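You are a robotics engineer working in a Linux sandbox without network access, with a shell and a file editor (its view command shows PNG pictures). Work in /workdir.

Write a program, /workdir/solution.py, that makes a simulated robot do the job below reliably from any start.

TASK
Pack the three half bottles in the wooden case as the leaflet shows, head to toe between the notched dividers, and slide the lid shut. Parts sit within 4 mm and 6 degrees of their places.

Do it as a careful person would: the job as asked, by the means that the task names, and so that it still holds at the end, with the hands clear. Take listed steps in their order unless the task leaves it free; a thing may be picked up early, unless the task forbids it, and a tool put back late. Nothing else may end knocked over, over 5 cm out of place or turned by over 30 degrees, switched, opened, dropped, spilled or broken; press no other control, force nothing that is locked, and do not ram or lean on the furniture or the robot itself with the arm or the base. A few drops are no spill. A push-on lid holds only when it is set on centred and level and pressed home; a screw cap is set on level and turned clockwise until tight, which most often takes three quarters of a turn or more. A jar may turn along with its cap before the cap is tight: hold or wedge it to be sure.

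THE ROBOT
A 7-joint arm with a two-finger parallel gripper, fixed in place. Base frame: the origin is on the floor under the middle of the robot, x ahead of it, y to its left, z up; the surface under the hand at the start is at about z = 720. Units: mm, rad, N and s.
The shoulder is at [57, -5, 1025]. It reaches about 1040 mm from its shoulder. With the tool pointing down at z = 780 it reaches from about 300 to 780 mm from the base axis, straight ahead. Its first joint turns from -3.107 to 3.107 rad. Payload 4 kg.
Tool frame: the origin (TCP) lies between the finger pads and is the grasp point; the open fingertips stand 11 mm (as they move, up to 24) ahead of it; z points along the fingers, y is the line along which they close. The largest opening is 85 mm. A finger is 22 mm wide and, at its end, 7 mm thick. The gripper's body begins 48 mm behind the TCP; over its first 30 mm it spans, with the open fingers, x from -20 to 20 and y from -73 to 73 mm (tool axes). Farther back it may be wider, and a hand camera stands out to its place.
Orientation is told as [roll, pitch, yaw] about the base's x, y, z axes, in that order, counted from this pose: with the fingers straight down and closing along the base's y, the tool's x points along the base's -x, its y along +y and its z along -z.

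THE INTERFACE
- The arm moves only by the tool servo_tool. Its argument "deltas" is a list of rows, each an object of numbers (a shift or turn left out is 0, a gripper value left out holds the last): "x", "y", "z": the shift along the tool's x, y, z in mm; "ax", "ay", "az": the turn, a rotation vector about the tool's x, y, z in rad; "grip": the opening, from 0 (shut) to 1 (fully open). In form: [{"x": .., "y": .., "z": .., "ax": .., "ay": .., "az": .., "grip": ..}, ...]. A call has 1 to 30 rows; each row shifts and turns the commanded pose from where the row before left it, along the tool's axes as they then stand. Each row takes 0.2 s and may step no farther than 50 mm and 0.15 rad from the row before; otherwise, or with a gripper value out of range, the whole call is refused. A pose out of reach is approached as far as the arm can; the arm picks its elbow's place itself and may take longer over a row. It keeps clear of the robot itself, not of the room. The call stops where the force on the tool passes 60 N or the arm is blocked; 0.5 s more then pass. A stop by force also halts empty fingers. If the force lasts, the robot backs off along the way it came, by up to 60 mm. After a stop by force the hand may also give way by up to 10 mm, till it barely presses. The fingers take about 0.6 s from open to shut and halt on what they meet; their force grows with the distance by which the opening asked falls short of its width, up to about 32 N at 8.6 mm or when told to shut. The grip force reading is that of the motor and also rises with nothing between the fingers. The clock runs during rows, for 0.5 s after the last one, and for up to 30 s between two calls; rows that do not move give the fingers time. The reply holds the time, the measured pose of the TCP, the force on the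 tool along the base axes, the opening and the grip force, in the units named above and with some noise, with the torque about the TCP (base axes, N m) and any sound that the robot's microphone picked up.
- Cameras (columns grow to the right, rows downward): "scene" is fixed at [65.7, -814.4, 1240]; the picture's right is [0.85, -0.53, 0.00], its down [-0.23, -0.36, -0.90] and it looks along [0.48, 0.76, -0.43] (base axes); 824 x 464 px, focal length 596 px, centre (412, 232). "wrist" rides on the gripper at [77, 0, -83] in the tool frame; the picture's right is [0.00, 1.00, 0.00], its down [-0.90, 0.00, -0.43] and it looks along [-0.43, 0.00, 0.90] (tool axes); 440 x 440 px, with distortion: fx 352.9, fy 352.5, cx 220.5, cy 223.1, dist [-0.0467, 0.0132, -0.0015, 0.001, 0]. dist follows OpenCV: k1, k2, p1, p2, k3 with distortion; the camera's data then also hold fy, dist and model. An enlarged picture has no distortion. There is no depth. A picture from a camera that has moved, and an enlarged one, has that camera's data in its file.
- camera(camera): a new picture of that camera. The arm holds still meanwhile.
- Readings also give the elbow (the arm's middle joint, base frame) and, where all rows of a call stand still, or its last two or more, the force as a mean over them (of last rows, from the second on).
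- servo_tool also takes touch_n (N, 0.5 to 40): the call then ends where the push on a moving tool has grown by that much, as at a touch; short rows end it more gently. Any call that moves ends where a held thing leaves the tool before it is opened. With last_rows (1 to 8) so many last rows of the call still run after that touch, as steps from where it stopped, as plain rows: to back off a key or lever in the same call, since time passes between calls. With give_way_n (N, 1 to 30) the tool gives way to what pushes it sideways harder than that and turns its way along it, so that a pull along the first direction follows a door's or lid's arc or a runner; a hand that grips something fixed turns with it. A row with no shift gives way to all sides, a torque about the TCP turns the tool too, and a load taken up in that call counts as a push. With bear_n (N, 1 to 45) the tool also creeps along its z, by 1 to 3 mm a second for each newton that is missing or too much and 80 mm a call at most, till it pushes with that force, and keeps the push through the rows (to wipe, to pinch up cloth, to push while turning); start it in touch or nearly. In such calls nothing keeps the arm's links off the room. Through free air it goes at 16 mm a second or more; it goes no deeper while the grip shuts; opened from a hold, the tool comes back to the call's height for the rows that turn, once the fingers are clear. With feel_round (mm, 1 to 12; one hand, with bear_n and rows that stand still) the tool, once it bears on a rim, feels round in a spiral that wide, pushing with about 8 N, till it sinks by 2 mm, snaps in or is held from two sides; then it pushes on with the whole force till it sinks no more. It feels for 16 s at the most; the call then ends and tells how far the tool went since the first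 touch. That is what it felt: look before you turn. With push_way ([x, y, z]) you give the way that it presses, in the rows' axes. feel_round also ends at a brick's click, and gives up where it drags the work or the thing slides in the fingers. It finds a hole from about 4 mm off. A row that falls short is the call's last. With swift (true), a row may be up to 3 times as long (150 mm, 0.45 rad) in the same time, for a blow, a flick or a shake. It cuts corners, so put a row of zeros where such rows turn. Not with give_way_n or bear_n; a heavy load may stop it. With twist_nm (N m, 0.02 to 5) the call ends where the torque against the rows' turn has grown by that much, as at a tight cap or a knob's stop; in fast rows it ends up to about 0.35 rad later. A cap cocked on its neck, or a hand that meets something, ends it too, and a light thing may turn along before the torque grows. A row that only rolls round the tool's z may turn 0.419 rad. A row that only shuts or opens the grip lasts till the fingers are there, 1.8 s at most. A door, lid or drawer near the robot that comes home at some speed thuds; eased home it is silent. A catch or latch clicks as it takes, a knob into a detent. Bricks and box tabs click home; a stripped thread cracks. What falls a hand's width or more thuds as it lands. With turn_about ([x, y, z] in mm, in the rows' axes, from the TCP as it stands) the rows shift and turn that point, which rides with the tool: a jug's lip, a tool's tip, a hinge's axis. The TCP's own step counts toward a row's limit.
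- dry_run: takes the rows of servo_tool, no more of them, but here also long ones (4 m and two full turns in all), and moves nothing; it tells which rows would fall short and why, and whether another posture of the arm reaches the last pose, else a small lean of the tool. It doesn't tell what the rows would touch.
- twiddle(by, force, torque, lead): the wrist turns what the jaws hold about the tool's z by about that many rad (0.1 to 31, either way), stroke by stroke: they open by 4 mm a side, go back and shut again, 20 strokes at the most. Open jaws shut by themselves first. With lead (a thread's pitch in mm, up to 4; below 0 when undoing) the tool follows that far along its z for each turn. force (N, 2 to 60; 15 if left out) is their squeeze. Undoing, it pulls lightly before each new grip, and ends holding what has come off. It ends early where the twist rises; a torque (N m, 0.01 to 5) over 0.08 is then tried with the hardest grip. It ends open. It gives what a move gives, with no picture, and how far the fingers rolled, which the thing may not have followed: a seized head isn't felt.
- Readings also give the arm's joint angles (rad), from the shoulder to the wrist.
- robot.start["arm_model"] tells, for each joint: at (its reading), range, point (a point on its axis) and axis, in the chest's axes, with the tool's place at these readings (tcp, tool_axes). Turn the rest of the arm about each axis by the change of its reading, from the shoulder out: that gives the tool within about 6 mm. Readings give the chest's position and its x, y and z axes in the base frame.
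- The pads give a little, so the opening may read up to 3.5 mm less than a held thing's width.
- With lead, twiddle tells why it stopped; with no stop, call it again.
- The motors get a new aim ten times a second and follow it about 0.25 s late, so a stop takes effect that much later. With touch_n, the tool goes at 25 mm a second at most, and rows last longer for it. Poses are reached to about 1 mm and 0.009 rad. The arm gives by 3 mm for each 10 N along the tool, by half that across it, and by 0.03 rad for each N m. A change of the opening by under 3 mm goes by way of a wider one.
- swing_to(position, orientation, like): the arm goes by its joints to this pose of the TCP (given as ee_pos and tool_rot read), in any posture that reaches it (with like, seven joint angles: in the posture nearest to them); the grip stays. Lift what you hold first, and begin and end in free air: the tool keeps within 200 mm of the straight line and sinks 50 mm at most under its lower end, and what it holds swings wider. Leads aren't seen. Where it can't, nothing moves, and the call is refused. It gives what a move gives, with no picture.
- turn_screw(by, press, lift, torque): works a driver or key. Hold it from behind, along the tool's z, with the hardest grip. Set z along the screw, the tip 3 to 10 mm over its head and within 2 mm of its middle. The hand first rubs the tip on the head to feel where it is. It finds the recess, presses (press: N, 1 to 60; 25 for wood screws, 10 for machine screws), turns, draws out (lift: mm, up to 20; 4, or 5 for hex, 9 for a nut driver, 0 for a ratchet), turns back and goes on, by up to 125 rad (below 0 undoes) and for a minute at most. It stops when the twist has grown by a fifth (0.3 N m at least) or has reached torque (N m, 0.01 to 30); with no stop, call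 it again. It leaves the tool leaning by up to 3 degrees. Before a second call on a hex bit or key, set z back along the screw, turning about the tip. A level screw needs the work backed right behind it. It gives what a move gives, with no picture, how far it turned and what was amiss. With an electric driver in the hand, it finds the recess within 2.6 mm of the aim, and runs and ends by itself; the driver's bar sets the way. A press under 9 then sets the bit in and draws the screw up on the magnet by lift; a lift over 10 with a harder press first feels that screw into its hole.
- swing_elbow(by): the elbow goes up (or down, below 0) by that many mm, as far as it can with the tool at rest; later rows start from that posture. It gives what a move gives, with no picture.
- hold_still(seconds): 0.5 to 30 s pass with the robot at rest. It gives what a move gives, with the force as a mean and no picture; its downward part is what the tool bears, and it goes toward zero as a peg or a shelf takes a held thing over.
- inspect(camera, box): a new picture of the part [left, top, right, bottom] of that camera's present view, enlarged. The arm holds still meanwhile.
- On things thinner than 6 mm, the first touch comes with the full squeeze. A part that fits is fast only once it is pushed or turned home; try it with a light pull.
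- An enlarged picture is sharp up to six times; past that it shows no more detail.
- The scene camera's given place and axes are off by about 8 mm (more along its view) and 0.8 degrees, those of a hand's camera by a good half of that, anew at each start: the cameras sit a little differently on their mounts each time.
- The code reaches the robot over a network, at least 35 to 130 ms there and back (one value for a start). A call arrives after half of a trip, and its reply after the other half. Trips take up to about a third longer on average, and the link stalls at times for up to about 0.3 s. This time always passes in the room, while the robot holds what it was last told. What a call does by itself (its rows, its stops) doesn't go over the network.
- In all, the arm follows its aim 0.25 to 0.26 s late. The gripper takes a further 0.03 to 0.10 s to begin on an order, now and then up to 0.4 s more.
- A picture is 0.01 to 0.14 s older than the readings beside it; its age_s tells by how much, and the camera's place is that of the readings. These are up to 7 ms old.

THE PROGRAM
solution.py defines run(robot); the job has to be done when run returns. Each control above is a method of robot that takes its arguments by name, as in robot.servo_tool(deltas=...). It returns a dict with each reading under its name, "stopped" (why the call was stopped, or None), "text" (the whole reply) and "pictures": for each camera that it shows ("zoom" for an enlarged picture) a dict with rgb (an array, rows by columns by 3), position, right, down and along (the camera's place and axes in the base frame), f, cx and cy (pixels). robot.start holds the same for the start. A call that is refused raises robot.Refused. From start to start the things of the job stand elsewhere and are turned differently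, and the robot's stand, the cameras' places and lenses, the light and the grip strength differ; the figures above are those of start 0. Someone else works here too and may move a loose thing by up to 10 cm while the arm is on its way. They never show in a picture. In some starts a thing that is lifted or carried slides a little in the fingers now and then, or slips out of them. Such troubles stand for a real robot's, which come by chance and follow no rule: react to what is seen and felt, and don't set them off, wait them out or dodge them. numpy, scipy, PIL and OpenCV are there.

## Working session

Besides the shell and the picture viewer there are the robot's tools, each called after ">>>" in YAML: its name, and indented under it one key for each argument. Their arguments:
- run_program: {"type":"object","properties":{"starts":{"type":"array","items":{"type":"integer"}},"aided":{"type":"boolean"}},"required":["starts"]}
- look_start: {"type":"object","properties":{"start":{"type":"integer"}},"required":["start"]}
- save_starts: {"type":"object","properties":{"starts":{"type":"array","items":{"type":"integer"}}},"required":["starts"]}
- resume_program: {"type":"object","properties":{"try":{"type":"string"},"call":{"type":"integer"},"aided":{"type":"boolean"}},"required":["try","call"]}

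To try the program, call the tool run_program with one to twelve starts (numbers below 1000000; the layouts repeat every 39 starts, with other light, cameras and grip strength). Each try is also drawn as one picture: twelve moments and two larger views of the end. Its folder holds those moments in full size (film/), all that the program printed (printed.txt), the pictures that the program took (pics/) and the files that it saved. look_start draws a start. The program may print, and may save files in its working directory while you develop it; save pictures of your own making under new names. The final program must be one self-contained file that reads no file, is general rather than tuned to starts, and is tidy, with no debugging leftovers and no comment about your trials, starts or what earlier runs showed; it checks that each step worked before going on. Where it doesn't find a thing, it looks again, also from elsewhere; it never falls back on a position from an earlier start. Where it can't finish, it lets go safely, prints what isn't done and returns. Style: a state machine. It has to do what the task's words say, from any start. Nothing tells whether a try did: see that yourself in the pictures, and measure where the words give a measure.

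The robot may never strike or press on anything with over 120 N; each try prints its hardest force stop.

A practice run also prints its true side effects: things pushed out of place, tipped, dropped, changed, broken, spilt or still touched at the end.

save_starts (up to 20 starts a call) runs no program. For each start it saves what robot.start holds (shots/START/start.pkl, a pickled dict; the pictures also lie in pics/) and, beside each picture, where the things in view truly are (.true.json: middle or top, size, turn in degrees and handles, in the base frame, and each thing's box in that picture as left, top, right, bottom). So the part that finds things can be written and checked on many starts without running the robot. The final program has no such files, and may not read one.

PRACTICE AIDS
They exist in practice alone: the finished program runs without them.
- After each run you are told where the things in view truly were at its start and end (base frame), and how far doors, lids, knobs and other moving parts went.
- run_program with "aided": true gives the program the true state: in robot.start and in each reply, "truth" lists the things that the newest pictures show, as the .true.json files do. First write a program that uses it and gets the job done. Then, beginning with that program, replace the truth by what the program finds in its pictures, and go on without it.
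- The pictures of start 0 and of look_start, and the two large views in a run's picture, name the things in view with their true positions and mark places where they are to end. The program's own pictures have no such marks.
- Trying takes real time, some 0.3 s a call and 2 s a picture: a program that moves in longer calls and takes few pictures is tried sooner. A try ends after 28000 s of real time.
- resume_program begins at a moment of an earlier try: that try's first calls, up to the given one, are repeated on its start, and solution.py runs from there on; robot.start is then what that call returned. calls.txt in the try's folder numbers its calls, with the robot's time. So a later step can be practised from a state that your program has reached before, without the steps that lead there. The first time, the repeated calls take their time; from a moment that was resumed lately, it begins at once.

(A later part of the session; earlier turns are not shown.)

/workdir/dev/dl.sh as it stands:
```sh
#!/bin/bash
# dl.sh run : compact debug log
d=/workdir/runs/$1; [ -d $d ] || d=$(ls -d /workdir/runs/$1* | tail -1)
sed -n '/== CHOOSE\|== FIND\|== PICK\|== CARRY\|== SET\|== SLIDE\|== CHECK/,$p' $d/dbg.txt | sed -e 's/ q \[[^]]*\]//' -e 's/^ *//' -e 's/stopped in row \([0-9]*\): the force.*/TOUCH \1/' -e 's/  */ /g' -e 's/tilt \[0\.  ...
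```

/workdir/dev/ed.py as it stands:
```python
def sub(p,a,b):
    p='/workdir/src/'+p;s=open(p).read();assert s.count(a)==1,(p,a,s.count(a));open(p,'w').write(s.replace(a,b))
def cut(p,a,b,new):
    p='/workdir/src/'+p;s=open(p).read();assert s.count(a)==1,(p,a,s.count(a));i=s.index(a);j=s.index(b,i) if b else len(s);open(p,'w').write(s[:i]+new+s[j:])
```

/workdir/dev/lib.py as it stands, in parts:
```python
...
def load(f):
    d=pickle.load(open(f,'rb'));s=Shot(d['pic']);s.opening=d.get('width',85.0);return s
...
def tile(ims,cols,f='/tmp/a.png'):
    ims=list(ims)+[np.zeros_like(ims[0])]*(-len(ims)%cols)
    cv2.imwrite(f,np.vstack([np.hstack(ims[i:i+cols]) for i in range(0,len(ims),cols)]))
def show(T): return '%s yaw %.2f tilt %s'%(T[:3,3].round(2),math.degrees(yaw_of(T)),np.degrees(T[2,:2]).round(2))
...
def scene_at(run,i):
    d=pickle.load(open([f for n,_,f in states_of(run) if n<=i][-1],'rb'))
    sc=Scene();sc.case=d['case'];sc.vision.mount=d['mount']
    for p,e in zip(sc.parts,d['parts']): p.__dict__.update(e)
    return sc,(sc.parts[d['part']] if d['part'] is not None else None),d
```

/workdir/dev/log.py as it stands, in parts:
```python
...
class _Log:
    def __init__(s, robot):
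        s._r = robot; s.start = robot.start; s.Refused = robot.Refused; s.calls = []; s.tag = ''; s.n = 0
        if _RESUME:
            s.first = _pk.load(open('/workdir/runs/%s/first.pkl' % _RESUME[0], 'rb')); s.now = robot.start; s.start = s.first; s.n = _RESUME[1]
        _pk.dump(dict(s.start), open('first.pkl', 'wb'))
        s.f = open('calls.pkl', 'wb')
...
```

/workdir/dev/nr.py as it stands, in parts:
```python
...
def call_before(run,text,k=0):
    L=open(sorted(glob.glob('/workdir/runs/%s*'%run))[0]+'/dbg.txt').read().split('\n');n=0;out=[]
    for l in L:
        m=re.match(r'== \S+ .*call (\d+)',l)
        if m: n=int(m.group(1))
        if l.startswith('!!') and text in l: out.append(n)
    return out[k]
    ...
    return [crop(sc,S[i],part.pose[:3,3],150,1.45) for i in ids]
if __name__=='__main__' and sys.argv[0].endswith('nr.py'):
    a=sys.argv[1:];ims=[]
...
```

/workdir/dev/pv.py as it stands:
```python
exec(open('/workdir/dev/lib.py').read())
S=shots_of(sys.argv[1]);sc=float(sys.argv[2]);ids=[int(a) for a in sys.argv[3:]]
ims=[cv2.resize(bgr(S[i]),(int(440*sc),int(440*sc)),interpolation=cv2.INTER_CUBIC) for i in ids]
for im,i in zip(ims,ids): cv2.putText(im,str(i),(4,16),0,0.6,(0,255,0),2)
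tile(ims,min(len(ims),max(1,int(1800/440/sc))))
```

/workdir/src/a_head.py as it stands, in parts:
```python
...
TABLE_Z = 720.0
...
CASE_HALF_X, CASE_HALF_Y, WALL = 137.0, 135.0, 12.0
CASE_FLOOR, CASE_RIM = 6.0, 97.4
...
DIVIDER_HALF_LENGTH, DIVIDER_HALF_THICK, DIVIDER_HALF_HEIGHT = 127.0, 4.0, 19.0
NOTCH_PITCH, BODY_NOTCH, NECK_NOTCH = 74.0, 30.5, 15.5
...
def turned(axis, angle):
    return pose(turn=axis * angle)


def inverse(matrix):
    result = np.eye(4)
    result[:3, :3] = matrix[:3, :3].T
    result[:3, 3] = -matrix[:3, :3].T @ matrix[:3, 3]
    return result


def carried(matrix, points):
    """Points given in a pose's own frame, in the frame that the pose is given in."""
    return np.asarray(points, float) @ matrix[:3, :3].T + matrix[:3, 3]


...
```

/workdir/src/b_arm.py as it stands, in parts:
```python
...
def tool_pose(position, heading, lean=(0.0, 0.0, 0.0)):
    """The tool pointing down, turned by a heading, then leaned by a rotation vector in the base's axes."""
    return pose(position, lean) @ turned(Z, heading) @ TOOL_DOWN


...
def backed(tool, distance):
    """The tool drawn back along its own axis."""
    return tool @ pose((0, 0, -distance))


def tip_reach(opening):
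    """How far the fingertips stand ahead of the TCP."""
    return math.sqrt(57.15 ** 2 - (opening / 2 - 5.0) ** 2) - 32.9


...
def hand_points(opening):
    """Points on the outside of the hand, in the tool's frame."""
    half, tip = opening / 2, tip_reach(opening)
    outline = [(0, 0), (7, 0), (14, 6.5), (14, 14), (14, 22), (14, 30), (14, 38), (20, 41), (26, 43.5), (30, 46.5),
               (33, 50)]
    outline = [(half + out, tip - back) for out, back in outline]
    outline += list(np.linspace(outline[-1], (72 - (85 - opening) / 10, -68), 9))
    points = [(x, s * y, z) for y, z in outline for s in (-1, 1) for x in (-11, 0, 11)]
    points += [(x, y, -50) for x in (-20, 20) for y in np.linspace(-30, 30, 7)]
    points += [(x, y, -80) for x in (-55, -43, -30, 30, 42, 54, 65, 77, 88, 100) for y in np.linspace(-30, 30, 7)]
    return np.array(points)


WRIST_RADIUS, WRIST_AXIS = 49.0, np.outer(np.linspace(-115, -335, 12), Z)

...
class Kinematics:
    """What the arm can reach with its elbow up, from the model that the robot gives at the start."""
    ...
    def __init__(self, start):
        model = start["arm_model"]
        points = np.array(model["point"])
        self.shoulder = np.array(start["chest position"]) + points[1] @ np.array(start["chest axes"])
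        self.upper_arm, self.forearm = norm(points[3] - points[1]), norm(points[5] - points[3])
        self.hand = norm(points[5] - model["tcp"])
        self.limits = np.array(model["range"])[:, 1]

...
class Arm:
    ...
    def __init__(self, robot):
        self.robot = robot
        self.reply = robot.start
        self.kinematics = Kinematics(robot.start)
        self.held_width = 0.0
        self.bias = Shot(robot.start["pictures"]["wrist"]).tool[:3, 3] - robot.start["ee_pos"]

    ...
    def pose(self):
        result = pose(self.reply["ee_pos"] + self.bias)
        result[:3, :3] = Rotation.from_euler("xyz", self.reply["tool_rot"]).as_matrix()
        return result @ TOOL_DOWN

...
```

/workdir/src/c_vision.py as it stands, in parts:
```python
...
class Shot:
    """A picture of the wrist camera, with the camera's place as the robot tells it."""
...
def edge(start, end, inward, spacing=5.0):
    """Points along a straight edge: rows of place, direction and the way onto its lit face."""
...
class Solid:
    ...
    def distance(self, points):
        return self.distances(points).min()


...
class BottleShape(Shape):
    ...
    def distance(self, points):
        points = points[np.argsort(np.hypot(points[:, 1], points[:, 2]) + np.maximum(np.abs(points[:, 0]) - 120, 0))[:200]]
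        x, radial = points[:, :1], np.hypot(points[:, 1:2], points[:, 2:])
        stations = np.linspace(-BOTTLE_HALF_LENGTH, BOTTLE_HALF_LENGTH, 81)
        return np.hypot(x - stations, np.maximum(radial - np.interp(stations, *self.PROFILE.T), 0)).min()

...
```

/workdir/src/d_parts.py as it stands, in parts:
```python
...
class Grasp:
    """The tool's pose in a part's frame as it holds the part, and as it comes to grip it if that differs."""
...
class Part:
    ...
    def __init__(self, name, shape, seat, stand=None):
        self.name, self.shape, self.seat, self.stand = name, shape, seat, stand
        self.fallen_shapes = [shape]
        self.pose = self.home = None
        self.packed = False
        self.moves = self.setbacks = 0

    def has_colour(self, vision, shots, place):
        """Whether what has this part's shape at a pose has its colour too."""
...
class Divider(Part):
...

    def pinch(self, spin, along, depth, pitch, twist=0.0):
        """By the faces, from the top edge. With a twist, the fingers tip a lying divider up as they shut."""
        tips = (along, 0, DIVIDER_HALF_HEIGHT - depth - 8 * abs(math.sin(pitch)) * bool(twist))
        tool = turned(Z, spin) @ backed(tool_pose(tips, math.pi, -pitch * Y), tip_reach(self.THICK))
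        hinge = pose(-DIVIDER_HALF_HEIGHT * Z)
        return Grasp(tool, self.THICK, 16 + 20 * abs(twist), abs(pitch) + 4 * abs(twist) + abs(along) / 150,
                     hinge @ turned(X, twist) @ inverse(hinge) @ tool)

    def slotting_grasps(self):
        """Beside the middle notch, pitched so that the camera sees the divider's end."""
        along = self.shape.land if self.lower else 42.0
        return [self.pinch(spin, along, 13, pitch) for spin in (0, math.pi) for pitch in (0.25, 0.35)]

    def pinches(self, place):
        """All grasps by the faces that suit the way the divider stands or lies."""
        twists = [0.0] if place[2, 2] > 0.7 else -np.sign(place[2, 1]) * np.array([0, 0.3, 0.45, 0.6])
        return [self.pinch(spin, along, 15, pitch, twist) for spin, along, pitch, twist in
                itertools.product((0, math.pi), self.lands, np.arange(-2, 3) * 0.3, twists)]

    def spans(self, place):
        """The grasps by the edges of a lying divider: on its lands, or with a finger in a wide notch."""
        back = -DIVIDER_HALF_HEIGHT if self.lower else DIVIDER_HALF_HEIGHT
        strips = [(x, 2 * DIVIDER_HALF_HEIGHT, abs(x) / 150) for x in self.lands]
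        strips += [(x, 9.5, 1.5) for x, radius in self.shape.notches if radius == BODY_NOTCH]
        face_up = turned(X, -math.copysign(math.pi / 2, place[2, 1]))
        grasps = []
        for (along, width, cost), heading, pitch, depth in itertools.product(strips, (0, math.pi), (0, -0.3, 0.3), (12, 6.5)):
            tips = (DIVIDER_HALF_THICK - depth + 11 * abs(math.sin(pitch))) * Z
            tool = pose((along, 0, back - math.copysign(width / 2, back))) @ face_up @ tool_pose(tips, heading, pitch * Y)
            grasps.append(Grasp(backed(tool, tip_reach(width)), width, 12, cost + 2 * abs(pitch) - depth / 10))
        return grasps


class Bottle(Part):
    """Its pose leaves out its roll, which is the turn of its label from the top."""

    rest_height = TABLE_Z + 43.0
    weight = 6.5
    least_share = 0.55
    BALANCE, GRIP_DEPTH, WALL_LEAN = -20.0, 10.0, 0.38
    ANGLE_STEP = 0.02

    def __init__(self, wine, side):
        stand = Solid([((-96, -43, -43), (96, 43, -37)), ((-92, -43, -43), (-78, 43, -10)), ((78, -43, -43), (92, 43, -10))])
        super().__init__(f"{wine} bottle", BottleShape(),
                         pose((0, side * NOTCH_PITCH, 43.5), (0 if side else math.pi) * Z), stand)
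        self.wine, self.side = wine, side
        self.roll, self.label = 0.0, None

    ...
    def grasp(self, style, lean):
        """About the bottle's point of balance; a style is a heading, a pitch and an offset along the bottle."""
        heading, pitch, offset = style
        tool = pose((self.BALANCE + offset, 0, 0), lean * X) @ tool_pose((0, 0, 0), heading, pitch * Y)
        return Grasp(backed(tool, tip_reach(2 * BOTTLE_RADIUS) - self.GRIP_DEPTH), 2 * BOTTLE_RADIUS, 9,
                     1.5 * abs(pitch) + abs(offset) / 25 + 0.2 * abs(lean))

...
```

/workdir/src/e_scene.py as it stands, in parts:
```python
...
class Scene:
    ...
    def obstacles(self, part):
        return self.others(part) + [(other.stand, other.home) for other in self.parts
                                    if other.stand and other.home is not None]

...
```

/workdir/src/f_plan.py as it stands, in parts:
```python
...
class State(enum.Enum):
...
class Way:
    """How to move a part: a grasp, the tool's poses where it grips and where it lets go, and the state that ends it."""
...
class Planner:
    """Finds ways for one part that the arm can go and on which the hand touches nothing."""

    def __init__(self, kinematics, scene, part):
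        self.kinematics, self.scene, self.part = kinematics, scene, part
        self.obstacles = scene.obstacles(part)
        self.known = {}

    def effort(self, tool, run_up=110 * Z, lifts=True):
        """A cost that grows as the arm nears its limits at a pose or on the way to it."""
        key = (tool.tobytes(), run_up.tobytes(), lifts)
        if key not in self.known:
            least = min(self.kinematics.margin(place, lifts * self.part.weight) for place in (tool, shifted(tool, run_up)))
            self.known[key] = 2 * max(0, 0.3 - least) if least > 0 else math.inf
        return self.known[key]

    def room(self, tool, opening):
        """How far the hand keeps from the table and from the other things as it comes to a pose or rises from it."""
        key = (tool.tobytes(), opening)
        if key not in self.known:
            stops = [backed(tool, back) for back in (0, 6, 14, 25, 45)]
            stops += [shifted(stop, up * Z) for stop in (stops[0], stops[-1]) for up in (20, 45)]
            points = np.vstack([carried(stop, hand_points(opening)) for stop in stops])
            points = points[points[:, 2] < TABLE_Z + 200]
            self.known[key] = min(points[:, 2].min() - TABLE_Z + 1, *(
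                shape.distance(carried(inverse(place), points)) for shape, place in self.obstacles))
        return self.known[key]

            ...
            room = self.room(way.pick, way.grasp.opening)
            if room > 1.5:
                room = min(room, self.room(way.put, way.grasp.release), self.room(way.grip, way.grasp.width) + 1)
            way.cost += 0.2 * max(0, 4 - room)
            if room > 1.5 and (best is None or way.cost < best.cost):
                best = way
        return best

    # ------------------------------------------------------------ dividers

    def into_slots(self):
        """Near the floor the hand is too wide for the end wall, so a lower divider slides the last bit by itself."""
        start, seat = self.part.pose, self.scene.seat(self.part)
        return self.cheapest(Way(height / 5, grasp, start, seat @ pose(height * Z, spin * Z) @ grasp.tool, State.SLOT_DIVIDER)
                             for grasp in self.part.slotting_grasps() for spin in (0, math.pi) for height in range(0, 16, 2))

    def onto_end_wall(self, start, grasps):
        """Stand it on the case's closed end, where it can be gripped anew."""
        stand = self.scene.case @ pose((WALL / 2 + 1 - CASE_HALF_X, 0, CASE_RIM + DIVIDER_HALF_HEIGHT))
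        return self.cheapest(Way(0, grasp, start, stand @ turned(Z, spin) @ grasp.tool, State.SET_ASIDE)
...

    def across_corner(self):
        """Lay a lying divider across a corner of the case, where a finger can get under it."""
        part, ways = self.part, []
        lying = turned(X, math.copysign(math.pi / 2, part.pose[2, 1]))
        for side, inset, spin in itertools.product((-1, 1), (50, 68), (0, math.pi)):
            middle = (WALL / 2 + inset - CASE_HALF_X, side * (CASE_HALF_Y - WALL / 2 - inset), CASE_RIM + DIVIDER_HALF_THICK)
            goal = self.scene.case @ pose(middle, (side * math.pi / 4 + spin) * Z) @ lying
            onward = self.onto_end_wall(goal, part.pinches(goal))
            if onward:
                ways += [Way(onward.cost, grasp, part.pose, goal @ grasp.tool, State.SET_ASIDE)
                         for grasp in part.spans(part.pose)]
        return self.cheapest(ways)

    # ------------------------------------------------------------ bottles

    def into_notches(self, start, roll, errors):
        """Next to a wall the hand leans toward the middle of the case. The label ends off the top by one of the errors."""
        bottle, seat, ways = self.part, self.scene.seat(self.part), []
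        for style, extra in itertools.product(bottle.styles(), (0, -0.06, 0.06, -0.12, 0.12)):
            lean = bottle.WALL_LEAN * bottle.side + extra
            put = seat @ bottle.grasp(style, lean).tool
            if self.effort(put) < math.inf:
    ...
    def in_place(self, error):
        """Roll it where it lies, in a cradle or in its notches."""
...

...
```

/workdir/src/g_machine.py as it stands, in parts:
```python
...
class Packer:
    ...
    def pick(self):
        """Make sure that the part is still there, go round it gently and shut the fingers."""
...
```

```bash
cd /workdir && dev/dl.sh 020_start5 | grep -v "^send\|^settle\|^fit" | sed -n 1,140p | cut -c1-160
```

```text
== FIND lower dark divider call 18 t 68.9 real 222 cpu 37
== PLAN lower dark divider call 20 t 71.8 real 225 cpu 37
== PICK lower dark divider call 20 t 71.8 real 226 cpu 37
way SLOT_DIVIDER cost 3.27 [23.5 -0. 29.5] z [-0. 0.25 -0.97] [ 0.25 -0.02 -0.97] to [619.1 88.9 757.3] yaw -3.76 tilt [-0. -0.]
== CARRY lower dark divider call 29 t 86.0 real 241 cpu 37
== SLOT_DIVIDER lower dark divider call 32 t 94.7 real 251 cpu 37
levelled [-0.3 -0. -0.3] [-0.2 0. -0.3]
entry off 0.3 pushed -0.2 rubs 0
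== CHECK lower dark divider call 48 t 124.0 real 286 cpu 38
== PLAN lower dark divider call 52 t 128.6 real 293 cpu 38
== FIND lower pale divider call 52 t 128.6 real 293 cpu 38
== PLAN lower pale divider call 54 t 131.7 real 296 cpu 38
== PICK lower pale divider call 54 t 131.7 real 296 cpu 38
way SLOT_DIVIDER cost 0.86 [38.5 -0. 29.5] z [-0. 0.25 -0.97] [ 0.25 -0.02 -0.97] to [608.7 -69.3 745.3] yaw -3.77 tilt [-0. -0.]
== CARRY lower pale divider call 62 t 145.1 real 308 cpu 38
== SLOT_DIVIDER lower pale divider call 65 t 153.8 real 315 cpu 38
levelled [ 0.4 -0.1 -0.1] [-0.1 -0.3 -0.1]
entry off -0.7 pushed 0.4 rubs 0
== CHECK lower pale divider call 82 t 183.9 real 345 cpu 39
== PLAN lower pale divider call 86 t 189.7 real 351 cpu 39
== FIND rose bottle call 86 t 189.7 real 351 cpu 39
roll rose bottle was 0.00 seen 0.00 (0.96)
== PLAN rose bottle call 88 t 193.1 real 356 cpu 39
== PICK rose bottle call 88 t 193.1 real 361 cpu 40
way SEAT_BOTTLE cost 0.56 [-20. -3.1 7.9] z [ 0.37 0. -0.93] [ 0.37 -0.02 -0.93] to [688. 5.4 763.8] yaw -93.81 tilt [-0. -0.]
== CARRY rose bottle call 96 t 208.5 real 376 cpu 41
!! (test drop)
== RECOVER rose bottle call 98 t 212.2 real 379 cpu 41
== CHECK rose bottle call 101 t 216.8 real 384 cpu 41
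== FIND rose bottle call 105 t 223.6 real 392 cpu 41
== SEARCH rose bottle call 105 t 223.6 real 392 cpu 41
roll rose bottle was 0.00 seen -0.72 (0.74)
== PLAN rose bottle call 113 t 240.3 real 516 cpu 74
== PICK rose bottle call 113 t 240.3 real 528 cpu 78
way ROLL_BOTTLE cost 2.41 [-20. -3.3 7.8] z [ 0.39 0. -0.92] [ 0.48 0. -0.88] to [636.5 300.7 763. ] yaw -89.85 tilt [-0. 5.7]
== CARRY rose bottle call 121 t 281.9 real 549 cpu 78
== ROLL_BOTTLE rose bottle call 121 t 281.9 real 549 cpu 78
== FIND rose bottle call 127 t 291.0 real 556 cpu 78
roll rose bottle was -0.61 seen -0.62 (0.76)
== PLAN rose bottle call 129 t 296.8 real 562 cpu 78
== PICK rose bottle call 129 t 296.8 real 584 cpu 83
way ROLL_BOTTLE cost 1.73 [-20.8 -3.3 7.8] z [ 0.39 -0.1 -0.92] [ 0.48 -0.1 -0.87] to [636. 301.6 763. ] yaw -89.86 tilt [-0. 5.7]
== CARRY rose bottle call 136 t 316.4 real 598 cpu 84
== ROLL_BOTTLE rose bottle call 136 t 316.4 real 598 cpu 84
== FIND rose bottle call 142 t 326.1 real 604 cpu 84
roll rose bottle was -0.52 seen -0.54 (0.81)
== PLAN rose bottle call 144 t 332.1 real 609 cpu 84
== PICK rose bottle call 144 t 332.1 real 633 cpu 89
way ROLL_BOTTLE cost 1.80 [-20.8 -3.3 7.8] z [ 0.39 -0.1 -0.92] [ 0.48 -0.1 -0.87] to [636.7 301.5 763. ] yaw -89.88 tilt [-0. 5.7]
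== CARRY rose bottle call 153 t 352.3 real 647 cpu 90
== ROLL_BOTTLE rose bottle call 153 t 352.3 real 647 cpu 90
== FIND rose bottle call 159 t 361.5 real 654 cpu 90
roll rose bottle was -0.43 seen -0.42 (0.83)
== PLAN rose bottle call 161 t 367.4 real 659 cpu 90
== PICK rose bottle call 161 t 367.4 real 678 cpu 95
way ROLL_BOTTLE cost 1.13 [-20.8 -3.3 7.8] z [ 0.39 -0.1 -0.92] [ 0.48 -0.1 -0.87] to [636.2 302.2 763. ] yaw -89.77 tilt [-0. 5.7]
== CARRY rose bottle call 168 t 385.7 real 689 cpu 95
== ROLL_BOTTLE rose bottle call 168 t 385.7 real 689 cpu 95
== FIND rose bottle call 174 t 394.6 real 696 cpu 95
roll rose bottle was -0.32 seen -0.34 (0.85)
== PLAN rose bottle call 176 t 400.6 real 701 cpu 95
== PICK rose bottle call 176 t 400.6 real 715 cpu 100
way ROLL_BOTTLE cost 1.18 [-20.8 -3.3 7.8] z [ 0.39 -0.1 -0.92] [ 0.48 -0.1 -0.87] to [636.5 302.6 763. ] yaw -89.84 tilt [-0. 5.7]
== CARRY rose bottle call 184 t 418.8 real 727 cpu 100
== ROLL_BOTTLE rose bottle call 184 t 418.8 real 727 cpu 100
== FIND rose bottle call 190 t 427.8 real 734 cpu 100
roll rose bottle was -0.23 seen -0.26 (0.86)
== PLAN rose bottle call 192 t 433.8 real 740 cpu 100
== PICK rose bottle call 192 t 433.8 real 755 cpu 104
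way ROLL_BOTTLE cost 1.17 [-20.8 -3.3 7.8] z [ 0.39 -0.1 -0.92] [ 0.48 -0.1 -0.87] to [636.4 302.4 763. ] yaw -89.92 tilt [-0. 5.7]
== CARRY rose bottle call 200 t 451.8 real 766 cpu 104
== ROLL_BOTTLE rose bottle call 200 t 451.8 real 766 cpu 104
== FIND rose bottle call 206 t 461.0 real 772 cpu 104
roll rose bottle was -0.16 seen -0.12 (0.90)
== PLAN rose bottle call 208 t 467.0 real 778 cpu 105
== PICK rose bottle call 208 t 467.0 real 784 cpu 106
way SEAT_BOTTLE cost 1.20 [-22.5 -3. 7.5] z [ 0.36 -0.29 -0.89] [ 0.44 -0.33 -0.84] to [687.8 5.3 763.8] yaw -93.81 tilt [0. 6.9]
== CARRY rose bottle call 216 t 482.9 real 796 cpu 106
== SEAT_BOTTLE rose bottle call 219 t 491.0 real 802 cpu 106
at [-0.9 0.2 3.2] [-0.3 0.8 0.1]
== CHECK rose bottle call 227 t 507.4 real 817 cpu 107
roll rose bottle was -0.00 seen -0.24 (0.82)
== PLAN rose bottle call 231 t 515.3 real 826 cpu 107
== PICK rose bottle call 231 t 515.3 real 849 cpu 114
way ROLL_BOTTLE cost 0.99 [-22.5 -3.9 7.1] z [ 0.44 -0.32 -0.84] [ 0.6 -0.33 -0.73] to [689.2 7.2 763. ] yaw -93.71 tilt [-0. 11.4]
!! the fingers met something
== RECOVER rose bottle call 237 t 535.5 real 861 cpu 114
== CHECK rose bottle call 240 t 540.0 real 866 cpu 114
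roll rose bottle was -0.24 seen -0.24 (0.82)
== PLAN rose bottle call 244 t 548.0 real 875 cpu 115
== PICK rose bottle call 244 t 548.0 real 894 cpu 122
way ROLL_BOTTLE cost 0.99 [-22.5 -3.9 7.1] z [ 0.44 -0.32 -0.84] [ 0.6 -0.33 -0.73] to [689.3 7. 763. ] yaw -93.70 tilt [-0. 11.4]
!! the fingers met something
== RECOVER rose bottle call 251 t 569.4 real 905 cpu 122
== CHECK rose bottle call 254 t 573.9 real 909 cpu 122
roll rose bottle was -0.24 seen -0.24 (0.82)
== PLAN rose bottle call 258 t 581.9 real 919 cpu 123
== PICK rose bottle call 258 t 581.9 real 939 cpu 130
way ROLL_BOTTLE cost 0.99 [-22.5 -3.9 7.1] z [ 0.44 -0.32 -0.84] [ 0.59 -0.34 -0.73] to [689.2 7. 763. ] yaw -93.74 tilt [-0. 11.4]
!! the fingers met something
== RECOVER rose bottle call 263 t 601.4 real 950 cpu 130
== CHECK rose bottle call 266 t 605.9 real 954 cpu 130
roll rose bottle was -0.24 seen -0.24 (0.82)
== PLAN rose bottle call 270 t 613.9 real 962 cpu 131
== PICK rose bottle call 270 t 613.9 real 976 cpu 138
way ROLL_BOTTLE cost 0.99 [-22.5 -3.9 7.1] z [ 0.44 -0.32 -0.84] [ 0.59 -0.33 -0.73] to [689.1 7. 763. ] yaw -93.72 tilt [-0. 11.4]
!! the fingers met something
== RECOVER rose bottle call 276 t 634.6 real 991 cpu 138
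== CHECK rose bottle call 279 t 639.2 real 996 cpu 138
roll rose bottle was -0.24 seen -0.24 (0.81)
== PLAN rose bottle call 283 t 647.2 real 1007 cpu 138
== PICK rose bottle call 283 t 647.2 real 1025 cpu 145
way ROLL_BOTTLE cost 0.99 [-22.5 -3.9 7.1] z [ 0.44 -0.32 -0.84] [ 0.6 -0.33 -0.73] to [689.1 7.1 763. ] yaw -93.70 tilt [-0. 11.4]
!! the fingers met something
== RECOVER rose bottle call 289 t 667.1 real 1036 cpu 145
== CHECK rose bottle call 292 t 671.8 real 1041 cpu 145
roll rose bottle was -0.24 seen -0.26 (0.80)
== PLAN rose bottle call 296 t 679.8 real 1050 cpu 146
== PICK rose bottle call 296 t 679.8 real 1064 cpu 152
way ROLL_BOTTLE cost 1.00 [-22.5 -3.2 7.5] z [ 0.35 -0.32 -0.88] [ 0.56 -0.33 -0.75] to [689.1 7. 763. ] yaw -93.79 tilt [ 0. 14.7]
== CARRY rose bottle call 304 t 700.3 real 1081 cpu 152
== ROLL_BOTTLE rose bottle call 304 t 700.3 real 1081 cpu 152
== FIND rose bottle call 310 t 710.5 real 1095 cpu 152
== SEARCH rose bottle call 310 t 710.5 real 1095 cpu 152
roll rose bottle was -0.01 seen -0.12 (0.87)
== PLAN rose bottle call 319 t 730.7 real 1121 cpu 155
== PICK rose bottle call 319 t 730.7 real 1127 cpu 157
way SEAT_BOTTLE cost 1.38 [-20. -2.7 8.1] z [ 0.31 -0.02 -0.95] [ 0.42 -0.03 -0.9 ] to [687.9 5.3 763.8] yaw -93.89 tilt [-0. 6.9]
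== CARRY rose bottle call 327 t 746.8 real 1141 cpu 157
== SEAT_BOTTLE rose bottle call 330 t 753.1 real 1148 cpu 157
at [-0. 0.6 -0.7] [ 0.1 -0. -0.1]
== CHECK rose bottle call 338 t 770.4 real 1167 cpu 157
roll rose bottle was 0.00 seen 0.00 (0.89)
== PLAN rose bottle call 342 t 778.1 real 1177 cpu 158
== FIND red bottle call 342 t 778.1 real 1177 cpu 158
roll red bottle was 0.00 seen 0.02 (0.88)
== PLAN red bottle call 344 t 782.2 real 1181 cpu 158
== FIND white bottle call 344 t 782.2 real 1198 cpu 165
roll white bottle was 0.00 seen 0.00 (0.96)
== PLAN white bottle call 346 t 790.8 real 1204 cpu 165
```

```bash
cd /workdir && dev/dl.sh 020_start5 | grep -v "^send\|^settle\|^fit" | sed -n 141,240p | cut -c1-160; dev/dl.sh 020_start5 | sed -n '/PICK rose bottle call 231/,/CHECK/p'; python3 dev/pv.py 020_start5 1.5 233 239
```

```text
== PICK white bottle call 346 t 790.8 real 1224 cpu 174
way SET_ASIDE cost 4.21 [-52.3 1.7 8.2] z [ 0.19 -0.2 -0.96] [-0.19 0.2 -0.96] to [636.1 300.1 763. ] yaw -89.98 tilt [ 0. -0.]
== CARRY white bottle call 354 t 813.7 real 1239 cpu 174
!! (test drop)
== RECOVER white bottle call 356 t 817.4 real 1242 cpu 174
== CHECK white bottle call 359 t 821.9 real 1246 cpu 174
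== FIND white bottle call 363 t 828.9 real 1253 cpu 174
== SEARCH white bottle call 363 t 828.9 real 1253 cpu 174
roll white bottle was -0.00 seen 0.22 (0.87)
== PLAN white bottle call 371 t 845.7 real 1352 cpu 211
!! there is no room to grip it
== RECOVER white bottle call 371 t 845.7 real 1372 cpu 220
== CHECK white bottle call 373 t 876.8 real 1389 cpu 220
== FIND white bottle call 377 t 883.4 real 1398 cpu 221
roll white bottle was 0.22 seen 0.22 (0.89)
== PLAN white bottle call 379 t 887.3 real 1402 cpu 221
!! there is no room to grip it
== RECOVER white bottle call 379 t 887.3 real 1416 cpu 230
== CHECK white bottle call 381 t 897.4 real 1423 cpu 230
== FIND white bottle call 385 t 902.4 real 1429 cpu 230
roll white bottle was 0.22 seen 0.22 (0.89)
== PLAN white bottle call 387 t 906.2 real 1433 cpu 230
== PICK white bottle call 387 t 906.2 real 1453 cpu 239
way SET_ASIDE cost 4.13 [-52.3 1.7 8.2] z [ 0.19 -0.2 -0.96] [-0.19 0.2 -0.96] to [636.1 300.1 763. ] yaw -89.98 tilt [-0. -0.]
== CARRY white bottle call 395 t 928.2 real 1469 cpu 239
== SET_ASIDE white bottle call 399 t 940.3 real 1479 cpu 239
at [-0.5 0.4 0.8] [ 0.1 -0. -0.2]
== FIND red bottle call 407 t 957.2 real 1494 cpu 239
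roll red bottle was 0.02 seen 0.00 (0.89)
== PLAN red bottle call 409 t 962.6 real 1498 cpu 239
== PICK red bottle call 409 t 962.6 real 1501 cpu 241
way ROLL_BOTTLE cost 2.34 [-20. -3.3 7.8] z [ 0.39 -0. -0.92] [ 0.64 -0. -0.76] to [784.4 300.5 763. ] yaw -90.12 tilt [-0. 16.9]
== CARRY red bottle call 417 t 978.6 real 1513 cpu 241
== ROLL_BOTTLE red bottle call 417 t 978.6 real 1513 cpu 241
== FIND red bottle call 423 t 989.8 real 1522 cpu 241
roll red bottle was 0.30 seen 0.28 (0.82)
== PLAN red bottle call 425 t 995.8 real 1527 cpu 242
== PICK red bottle call 425 t 995.8 real 1530 cpu 243
way ROLL_BOTTLE cost 1.75 [-20. -3.3 7.8] z [ 0.39 0. -0.92] [ 0.64 0. -0.76] to [784.1 300.7 763. ] yaw -89.84 tilt [-0. 16.9]
== CARRY red bottle call 433 t 1012.0 real 1542 cpu 243
== ROLL_BOTTLE red bottle call 433 t 1012.0 real 1542 cpu 243
== FIND red bottle call 439 t 1022.5 real 1550 cpu 244
roll red bottle was 0.58 seen 0.58 (0.71)
== PLAN red bottle call 441 t 1028.5 real 1555 cpu 244
== PICK red bottle call 441 t 1028.5 real 1560 cpu 246
way ROLL_BOTTLE cost 0.55 [-20. -3.3 7.8] z [ 0.39 0. -0.92] [ 0.64 0. -0.76] to [784.2 299.8 763. ] yaw -89.97 tilt [ 0. 16.9]
== CARRY red bottle call 449 t 1044.2 real 1572 cpu 246
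== ROLL_BOTTLE red bottle call 449 t 1044.2 real 1572 cpu 246
== FIND red bottle call 455 t 1055.2 real 1581 cpu 246
== SEARCH red bottle call 455 t 1055.2 real 1581 cpu 246
roll red bottle was 0.88 seen 0.66 (0.75)
== PLAN red bottle call 464 t 1076.3 real 1607 cpu 252
== PICK red bottle call 464 t 1076.3 real 1611 cpu 254
way ROLL_BOTTLE cost 0.54 [-20. -3.3 7.8] z [ 0.39 -0. -0.92] [ 0.64 -0. -0.76] to [784.8 300.7 763. ] yaw -90.12 tilt [-0. 16.9]
== CARRY red bottle call 473 t 1096.4 real 1624 cpu 254
== ROLL_BOTTLE red bottle call 473 t 1096.4 real 1624 cpu 254
== FIND red bottle call 479 t 1106.3 real 1632 cpu 254
roll red bottle was 0.96 seen 0.92 (0.60)
== PLAN red bottle call 481 t 1112.3 real 1638 cpu 255
== PICK red bottle call 481 t 1112.3 real 1640 cpu 256
way SEAT_BOTTLE cost 0.57 [-20. -4.4 7.3] z [ 0.51 -0. -0.86] [-0.37 0.02 -0.93] to [540.7 15. 763.8] yaw -93.81 tilt [ 0. -45.6]
== CARRY red bottle call 489 t 1128.7 real 1653 cpu 256
!! (test drop)
== RECOVER red bottle call 491 t 1133.0 real 1657 cpu 256
== CHECK red bottle call 494 t 1137.6 real 1661 cpu 256
== FIND red bottle call 498 t 1144.6 real 1672 cpu 257
== SEARCH red bottle call 498 t 1144.6 real 1672 cpu 257
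roll red bottle was 0.92 seen 0.02 (0.89)
== PLAN red bottle call 506 t 1161.5 real 1725 cpu 289
== PICK red bottle call 506 t 1161.5 real 1727 cpu 291
way ROLL_BOTTLE cost 2.35 [-20. -3.3 7.8] z [ 0.39 -0. -0.92] [ 0.64 -0. -0.76] to [784.8 297. 763. ] yaw -90.20 tilt [ 0. 16.9]
== CARRY red bottle call 515 t 1203.7 real 1753 cpu 291
== ROLL_BOTTLE red bottle call 515 t 1203.7 real 1753 cpu 291
== FIND red bottle call 521 t 1214.9 real 1764 cpu 291
roll red bottle was 0.32 seen 0.20 (0.84)
== PLAN red bottle call 523 t 1220.9 real 1769 cpu 292
== PICK red bottle call 523 t 1220.9 real 1773 cpu 294
way ROLL_BOTTLE cost 1.77 [-20. -3.3 7.8] z [ 0.39 0. -0.92] [ 0.64 0. -0.76] to [783.9 296. 763. ] yaw -89.63 tilt [ 0. 16.9]
== CARRY red bottle call 530 t 1236.7 real 1786 cpu 294
== ROLL_BOTTLE red bottle call 530 t 1236.7 real 1786 cpu 294
== FIND red bottle call 536 t 1246.6 real 1795 cpu 294
roll red bottle was 0.51 seen 0.52 (0.73)
== PLAN red bottle call 538 t 1252.8 real 1801 cpu 294
== PICK red bottle call 538 t 1252.8 real 1805 cpu 296
way ROLL_BOTTLE cost 1.16 [-20. -3.3 7.8] z [ 0.39 -0. -0.92] [ 0.64 -0. -0.76] to [784.3 295.6 763. ] yaw -90.10 tilt [ 0. 16.9]
== CARRY red bottle call 547 t 1269.9 real 1820 cpu 297
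== ROLL_BOTTLE red bottle call 547 t 1269.9 real 1820 cpu 297
== FIND red bottle call 553 t 1280.8 real 1829 cpu 297
roll red bottle was 0.82 seen 0.68 (0.66)
== PLAN red bottle call 555 t 1286.8 real 1834 cpu 297
== PICK red bottle call 555 t 1286.8 real 1838 cpu 299
way ROLL_BOTTLE cost 0.56 [-20. -3.3 7.8] z [ 0.39 0. -0.92] [ 0.64 0. -0.76] to [784.3 295.9 763. ] yaw -90.00 tilt [ 0. 16.9]
== CARRY red bottle call 564 t 1303.4 real 1852 cpu 299
== ROLL_BOTTLE red bottle call 564 t 1303.4 real 1852 cpu 299
== FIND red bottle call 570 t 1312.8 real 1860 cpu 299
roll red bottle was 0.99 seen 0.96 (0.62)
== PLAN red bottle call 572 t 1318.9 real 1865 cpu 299
== PICK red bottle call 572 t 1318.9 real 1866 cpu 300
way SEAT_BOTTLE cost 0.47 [-20. -4.7 7.1] z [ 0.55 -0. -0.84] [-0.37 0.02 -0.93] to [540.6 15.1 763.8] yaw -93.83 tilt [ 0. -46.9]
== CARRY red bottle call 581 t 1335.5 real 1880 cpu 300
== PICK rose bottle call 231 t 515.3 real 849 cpu 114
way ROLL_BOTTLE cost 0.99 [-22.5 -3.9 7.1] z [ 0.44 -0.32 -0.84] [ 0.6 -0.33 -0.73] to [689.2 7.2 763. ] yaw -93.71 tilt [-0. 11.4]
send 232 t 528.5 [667.1 44.5 873.6] [0.52, -0.262, -1.782] F [0.4, -0.7, 0.8] T [-0.01, 0.01, 0.0] w 85.3 0.1 
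send 233 t 529.7 [667.1 44.5 873.7] [0.52, -0.262, -1.782] F [-0.1, -0.1, -0.9] T [-0.01, 0.04, 0.01] w 69.3 0.1 
fit rose bottle [689.2 6.3 763. ] yaw -93.62 share 0.77/158 wk 0.77 d [0.9 0.1 0. ] [0. 0. 0.1]
send 235 t 532.1 [677.3 37.5 788.4] [0.52, -0.262, -1.782] F [0.2, 0.1, 0.3] T [0.01, -0.01, 0.0] w 69.3 0.0 
settle 0 [-0.2 -1. 0.2] [-0. 1. 0.]
send 236 t 532.9 [677. 35.7 788.7] [0.52, -0.262, -1.782] F [-0.5, 1.1, 0.5] T [-0.02, 0.02, 0.01] w 69.3 0.0 
settle 1 [ 0.1 0.8 -0.1] [-0. 1. 0.]
send 237 t 535.5 [685.3 32.7 774.9] [0.52, -0.251, -1.777] F [0.1, -0.7, 0.5] T [0.0, 0.03, 0.04] w 69.3 0.0 TOUCH 11
!! the fingers met something
== RECOVER rose bottle call 237 t 535.5 real 861 cpu 114
send 239 t 538.9 [654.3 54.3 833.9] [0.522, -0.253, -1.778] F [0.5, -0.4, -0.4] T [-0.03, -0.01, -0.03] w 69.3 0.2 
send 240 t 540.0 [654.5 54.5 833.8] [0.522, -0.253, -1.778] F [0.3, 0.4, 0.7] T [0.04, -0.01, 0.02] w 85.2 0.0 
== CHECK rose bottle call 240 t 540.0 real 866 cpu 114Traceback (most recent call last):
  File "/workdir/dev/pv.py", line 3, in <module>
    ims=[cv2.resize(bgr(S[i]),(int(440*sc),int(440*sc)),interpolation=cv2.INTER_CUBIC) for i in ids]
                        ~^^^
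KeyError: 233
```

```bash
cd /workdir && cat > /tmp/h.py <<'E'
exec(open('/workdir/dev/lib.py').read())
ims=[]
for st in (3,5,9,34):
    d=pickle.load(open(f'shots/{st}/start.pkl','rb'));p=d['pictures']['scene']
    T=Shot(d['pictures']['wrist']).tool
    def px(P):
        D=P-np.array(p['position']);return np.stack([p['f']*(D@p[a])/(D@p['along'])+p[c] for a,c in (('right','cx'),('down','cy'))],-1)
    c=px(carried(T,[0,0,-120]));h=110;z=4
    u,v=int(np.clip(c[0],h,824-h)),int(np.clip(c[1],h,464-h))
    im=cv2.resize(p['rgb'].astype(np.uint8)[v-h:v+h,u-h:u+h,::-1],None,fx=z,fy=z,interpolation=cv2.INTER_CUBIC)
    for q in px(carried(T,hand_points(85))): cv2.circle(im,tuple(((q-(u-h,v-h))*z).astype(int).tolist()),2,(0,0,255),-1)
    for q in px(carried(T,WRIST_AXIS)): cv2.circle(im,tuple(((q-(u-h,v-h))*z).astype(int).tolist()),2,(0,255,0),-1)
    ims.append(im)
tile(ims[:2],2)
E
python3 /tmp/h.py
```

```text
(no output)
```

View /tmp/a.png

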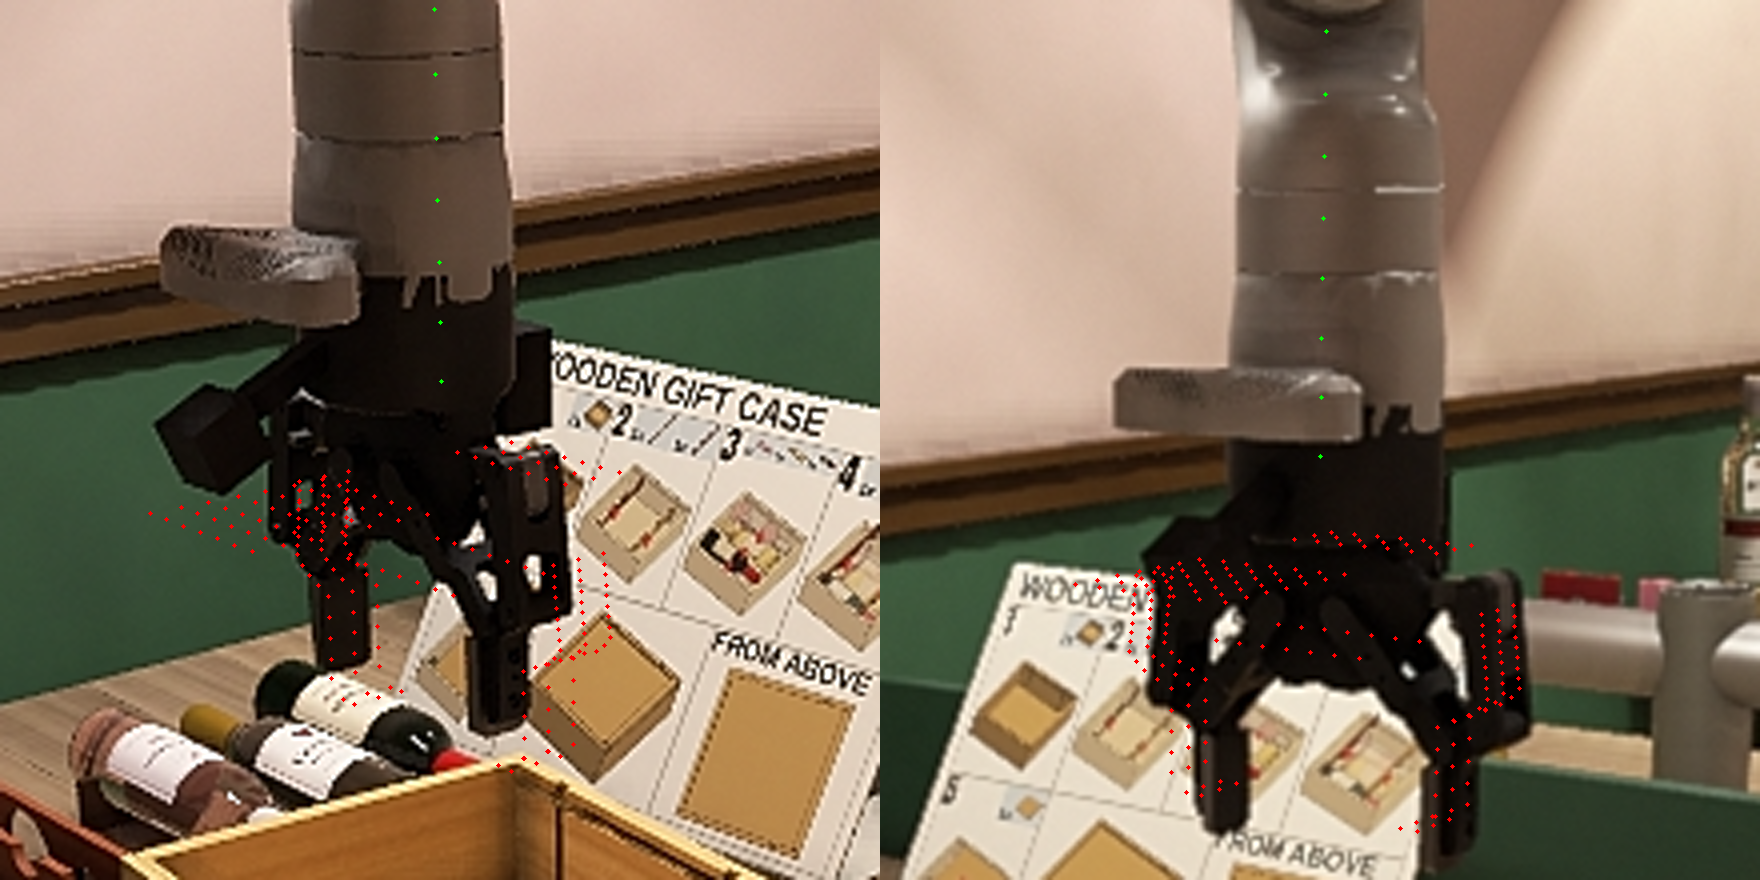

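```bash
cd /workdir && python3 - <<'E'
exec(open('/workdir/dev/ed.py').read())
sub('b_arm.py','''    points += [(x, y, -50) for x in (-20, 20) for y in np.linspace(-30, 30, 7)]
    points += [(x, y, -80) for x in (-55, -43, -30, 30, 42, 54, 65, 77, 88, 100) for y in np.linspace(-30, 30, 7)]
    return np.array(points)
''','''    points += [(x, y, -50) for x in (-20, 20) for y in np.linspace(-30, 30, 7)]
    camera = [(45, -100), (55, -94), (65, -87), (73, -83), (81, -79), (90, -75), (94, -84), (98, -92), (102, -101)]
    points += [(x, y, z) for x, z in [*camera, (-45, -83), (-56, -83), (-56, -94), (-56, -105)] for y in (-16, -5, 5, 16)]
    points += [(x, y, z) for x in (56, 66, 76) for y in np.linspace(-46, 46, 9) for z in (-138, -160)]
    return np.array(points)
''')
cut('f_plan.py','''    def __init__(self, kinematics, scene, part):''','''    def effort(''','''    def __init__(self, kinematics, scene, part, least_room=1.5):
        self.kinematics, self.scene, self.part, self.least_room = kinematics, scene, part, least_room
        self.obstacles = scene.obstacles(part)
        self.known = {}

''')
cut('f_plan.py','''            points = np.vstack([carried(stop, hand_points''','''    # ------------------------------------------------------------ dividers''','''            hand = np.vstack([carried(stop, hand_points(opening)) for stop in stops])
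            wrist = np.vstack([carried(stop, WRIST_AXIS) for stop in stops])
            self.known[key] = min(self.clearance(hand), self.clearance(wrist) - WRIST_RADIUS)
        return self.known[key]

    def clearance(self, points):
        points = points[points[:, 2] < max(TABLE_Z + 180, points[:, 2].min() + 1)]
        return min(points[:, 2].min() - TABLE_Z + 1,
                   *(shape.distance(carried(inverse(place), points)) for shape, place in self.obstacles))

    def cheapest(self, ways, lifts=True):
        """The best of the ways, or None; the arm's effort, little room and earlier misses add to their costs."""
        ways, best = list(ways), None
        for way in ways:
            way.cost += self.effort(way.pick, lifts=lifts) + self.effort(way.put, way.run_up, lifts)
            way.cost += 1.5 * sum(np.abs((way.pick - miss)[:3] / (0.15, 0.15, 0.15, 8)).max() < 1 for miss in self.part.misses)
        for way in sorted(ways, key=lambda way: way.cost):
            if way.cost >= (best.cost if best else math.inf):
                break
            room = self.room(way.pick, way.grasp.opening)
            if room > self.least_room:
                room = min(room, self.room(way.put, way.grasp.release), self.room(way.grip, way.grasp.width) + 1)
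            way.cost += 0.2 * max(0, 4 - room)
            if room > self.least_room and (best is None or way.cost < best.cost):
                best = way
        return best

''')
sub('d_parts.py','''        self.moves = self.setbacks = 0
''','''        self.moves = self.setbacks = 0
        self.misses = []  # the tool's poses at which it could not be gripped
''')
cut('d_parts.py','''    def pinch(self''','''    def slotting_grasps''','''    def pinch(self, spin, along, depth, pitch, twist=0.0):
        """By the faces, from the top edge. With a twist, the fingers tip a lying divider up as they shut."""
        tips = (along, 0, DIVIDER_HALF_HEIGHT - depth - 8 * abs(math.sin(pitch)) * bool(twist) - 10 * abs(twist))
        tool = turned(Z, spin) @ backed(tool_pose(tips, math.pi, -pitch * Y), tip_reach(self.THICK))
        hinge = pose(-DIVIDER_HALF_HEIGHT * Z)
        return Grasp(tool, self.THICK, max(16, 8 + 4 * DIVIDER_HALF_HEIGHT * abs(math.sin(twist))),
                     abs(pitch) + abs(twist) + abs(along) / 150, hinge @ turned(X, twist) @ inverse(hinge) @ tool)

''')
cut('d_parts.py','''    def pinches(self''','''class Bottle(Part)''','''    def pinches(self, place):
        """All grasps by the faces that suit the way the divider stands or lies."""
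        tipped = math.atan2(place[2, 1], place[2, 2])
        twists = [-math.copysign(twist, tipped) for twist in (0, 0.3, 0.5, 0.7) if twist < abs(tipped) + 0.1]
        return [self.pinch(spin, along, 15, pitch, twist) for spin, along, pitch, twist in
                itertools.product((0, math.pi), self.lands, np.arange(-2, 3) * 0.3, twists)]

    def spans(self, place):
        """The grasps by the edges of a lying or leaning divider: on its lands, or with a finger in a wide notch.

        With a twist the hand stands more upright than square to the divider, and holds it by two corners.
        """
        back = -DIVIDER_HALF_HEIGHT if self.lower else DIVIDER_HALF_HEIGHT
        strips = [(x, 2 * DIVIDER_HALF_HEIGHT, 0.55, abs(x) / 150) for x in self.lands]
        strips += [(x, 9.5, 1.1, 1.5) for x, radius in self.shape.notches if radius == BODY_NOTCH]
        face_up = turned(X, -math.copysign(math.pi / 2, place[2, 1]))
        slope = math.atan2(*(place @ face_up)[2, 1:3])
        grasps = []
        for (along, width, most, cost), heading, pitch, depth in itertools.product(strips, (0, math.pi), (0, -0.3, 0.3), (8, 2.5)):
            for twist in {np.clip(round(-slope * share, 1), -most, most) for share in (0, 0.5, 1, 1.3)}:
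                tips = (11 * abs(math.sin(pitch)) - depth - (width - 8) / 2 * abs(math.sin(twist))) * Z
                tool = (pose((along, 0, back - math.copysign(width / 2, back))) @ face_up @ turned(X, twist)
                        @ tool_pose(tips, heading, pitch * Y))
                grasps += [Grasp(backed(tool, tip_reach(width)), width, gap, cost + 2 * abs(pitch) + 2 * abs(twist) - depth / 10
                                 - gap / 8) for gap in (12, 7)]
        return grasps

    def face(self, height):
        """Points of its wood along a line at a height."""
        top = DIVIDER_HALF_HEIGHT if self.lower else -DIVIDER_HALF_HEIGHT
        return [(x, 0, height) for x in range(-124, 125, 4)
                if all(math.hypot(x - middle, height - top) > radius for middle, radius in self.shape.notches)]


''')
cut('f_plan.py','''    def across_corner''','''    # ------------------------------------------------------------ bottles''','''    def across_corner(self):
        """Lay a lying divider across a corner of the case, where a finger can get under it; both its edges must be borne."""
        part, ways = self.part, []
        lying, spans = turned(X, math.copysign(math.pi / 2, part.pose[2, 1])), part.spans(part.pose)
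        for side, inset, spin in itertools.product((-1, 1), (38, 50, 68), (0, math.pi)):
            middle = (WALL / 2 + inset - CASE_HALF_X, side * (CASE_HALF_Y - WALL / 2 - inset), CASE_RIM + DIVIDER_HALF_THICK)
            rest = pose(middle, (side * math.pi / 4 + spin) * Z) @ lying
            if any(self.scene.case_shape.distance(carried(rest, part.face(height))) > 4.1 for height in (-13, 13)):
                continue
            goal = self.scene.case @ rest
            onward = self.onto_end_wall(goal, part.pinches(goal))
            if onward:
                ways += [Way(onward.cost, grasp, part.pose, goal @ grasp.tool, State.SET_ASIDE) for grasp in spans]
        return self.cheapest(ways)

''')
E
cat > /tmp/p3.py <<'E'
exec(open('/workdir/dev/nr.py').read().replace("if __name__=='__main__' and sys.argv[0].endswith('nr.py')","if 0"))
def desc(w):
    if w is None: return 'None'
    g=w.grasp
    return '%s cost %.2f w %.1f op %.0f g %s z %s -> %s to %s'%(w.state.name,w.cost,g.width,g.opening,g.tool[:3,3].round(),w.pick[:3,2].round(2),w.put[:3,2].round(2),w.goal[:3,3].round())
def kin(run): return Kinematics(pickle.load(open(sorted(glob.glob('/workdir/runs/%s*'%run))[0]+'/first.pkl','rb')))
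if __name__=='__main__' and sys.argv[0].endswith('p3.py'):
  for run,n in (('020_start26',call_before('020_start26','no room')),):
    sc,part,d=scene_at(run,n);K=kin(run)
    print(run,part.name,show(part.pose))
    for lr in (1.5,0.3):
        P=Planner(K,sc,part,lr);t=time.time()
        print(lr,desc(P.into_slots()),'|',desc(P.onto_end_wall(part.pose,part.pinches(part.pose))),'|',desc(P.across_corner()),time.time()-t)
  sc,part,d=scene_at('020_start5',231);K=kin('020_start5');P=Planner(K,sc,part);print(desc(P.in_place(-part.roll)))
E
python3 /tmp/p3.py
```

```text
020_start26 lower pale divider [ 382.4  -203.67  732.72] yaw 90.43 tilt [ 0.13 52.04]
1.5 None | None | SET_ASIDE cost 2.09 w 38.0 op 50 g [-115.   17.    3.] z [ 0.23  0.   -0.97] -> [ 0.15  0.13 -0.98] to [480.  48. 821.] 10.419558763504028
0.3 None | None | SET_ASIDE cost 2.05 w 38.0 op 50 g [-115.   17.    3.] z [ 0.23  0.   -0.97] -> [ 0.15  0.13 -0.98] to [480.  48. 821.] 10.079638719558716
ROLL_BOTTLE cost 1.34 w 60.0 op 69 g [-21.  -3.   8.] z [ 0.38 -0.12 -0.92] -> [ 0.59 -0.14 -0.8 ] to [689.   7. 763.]
```

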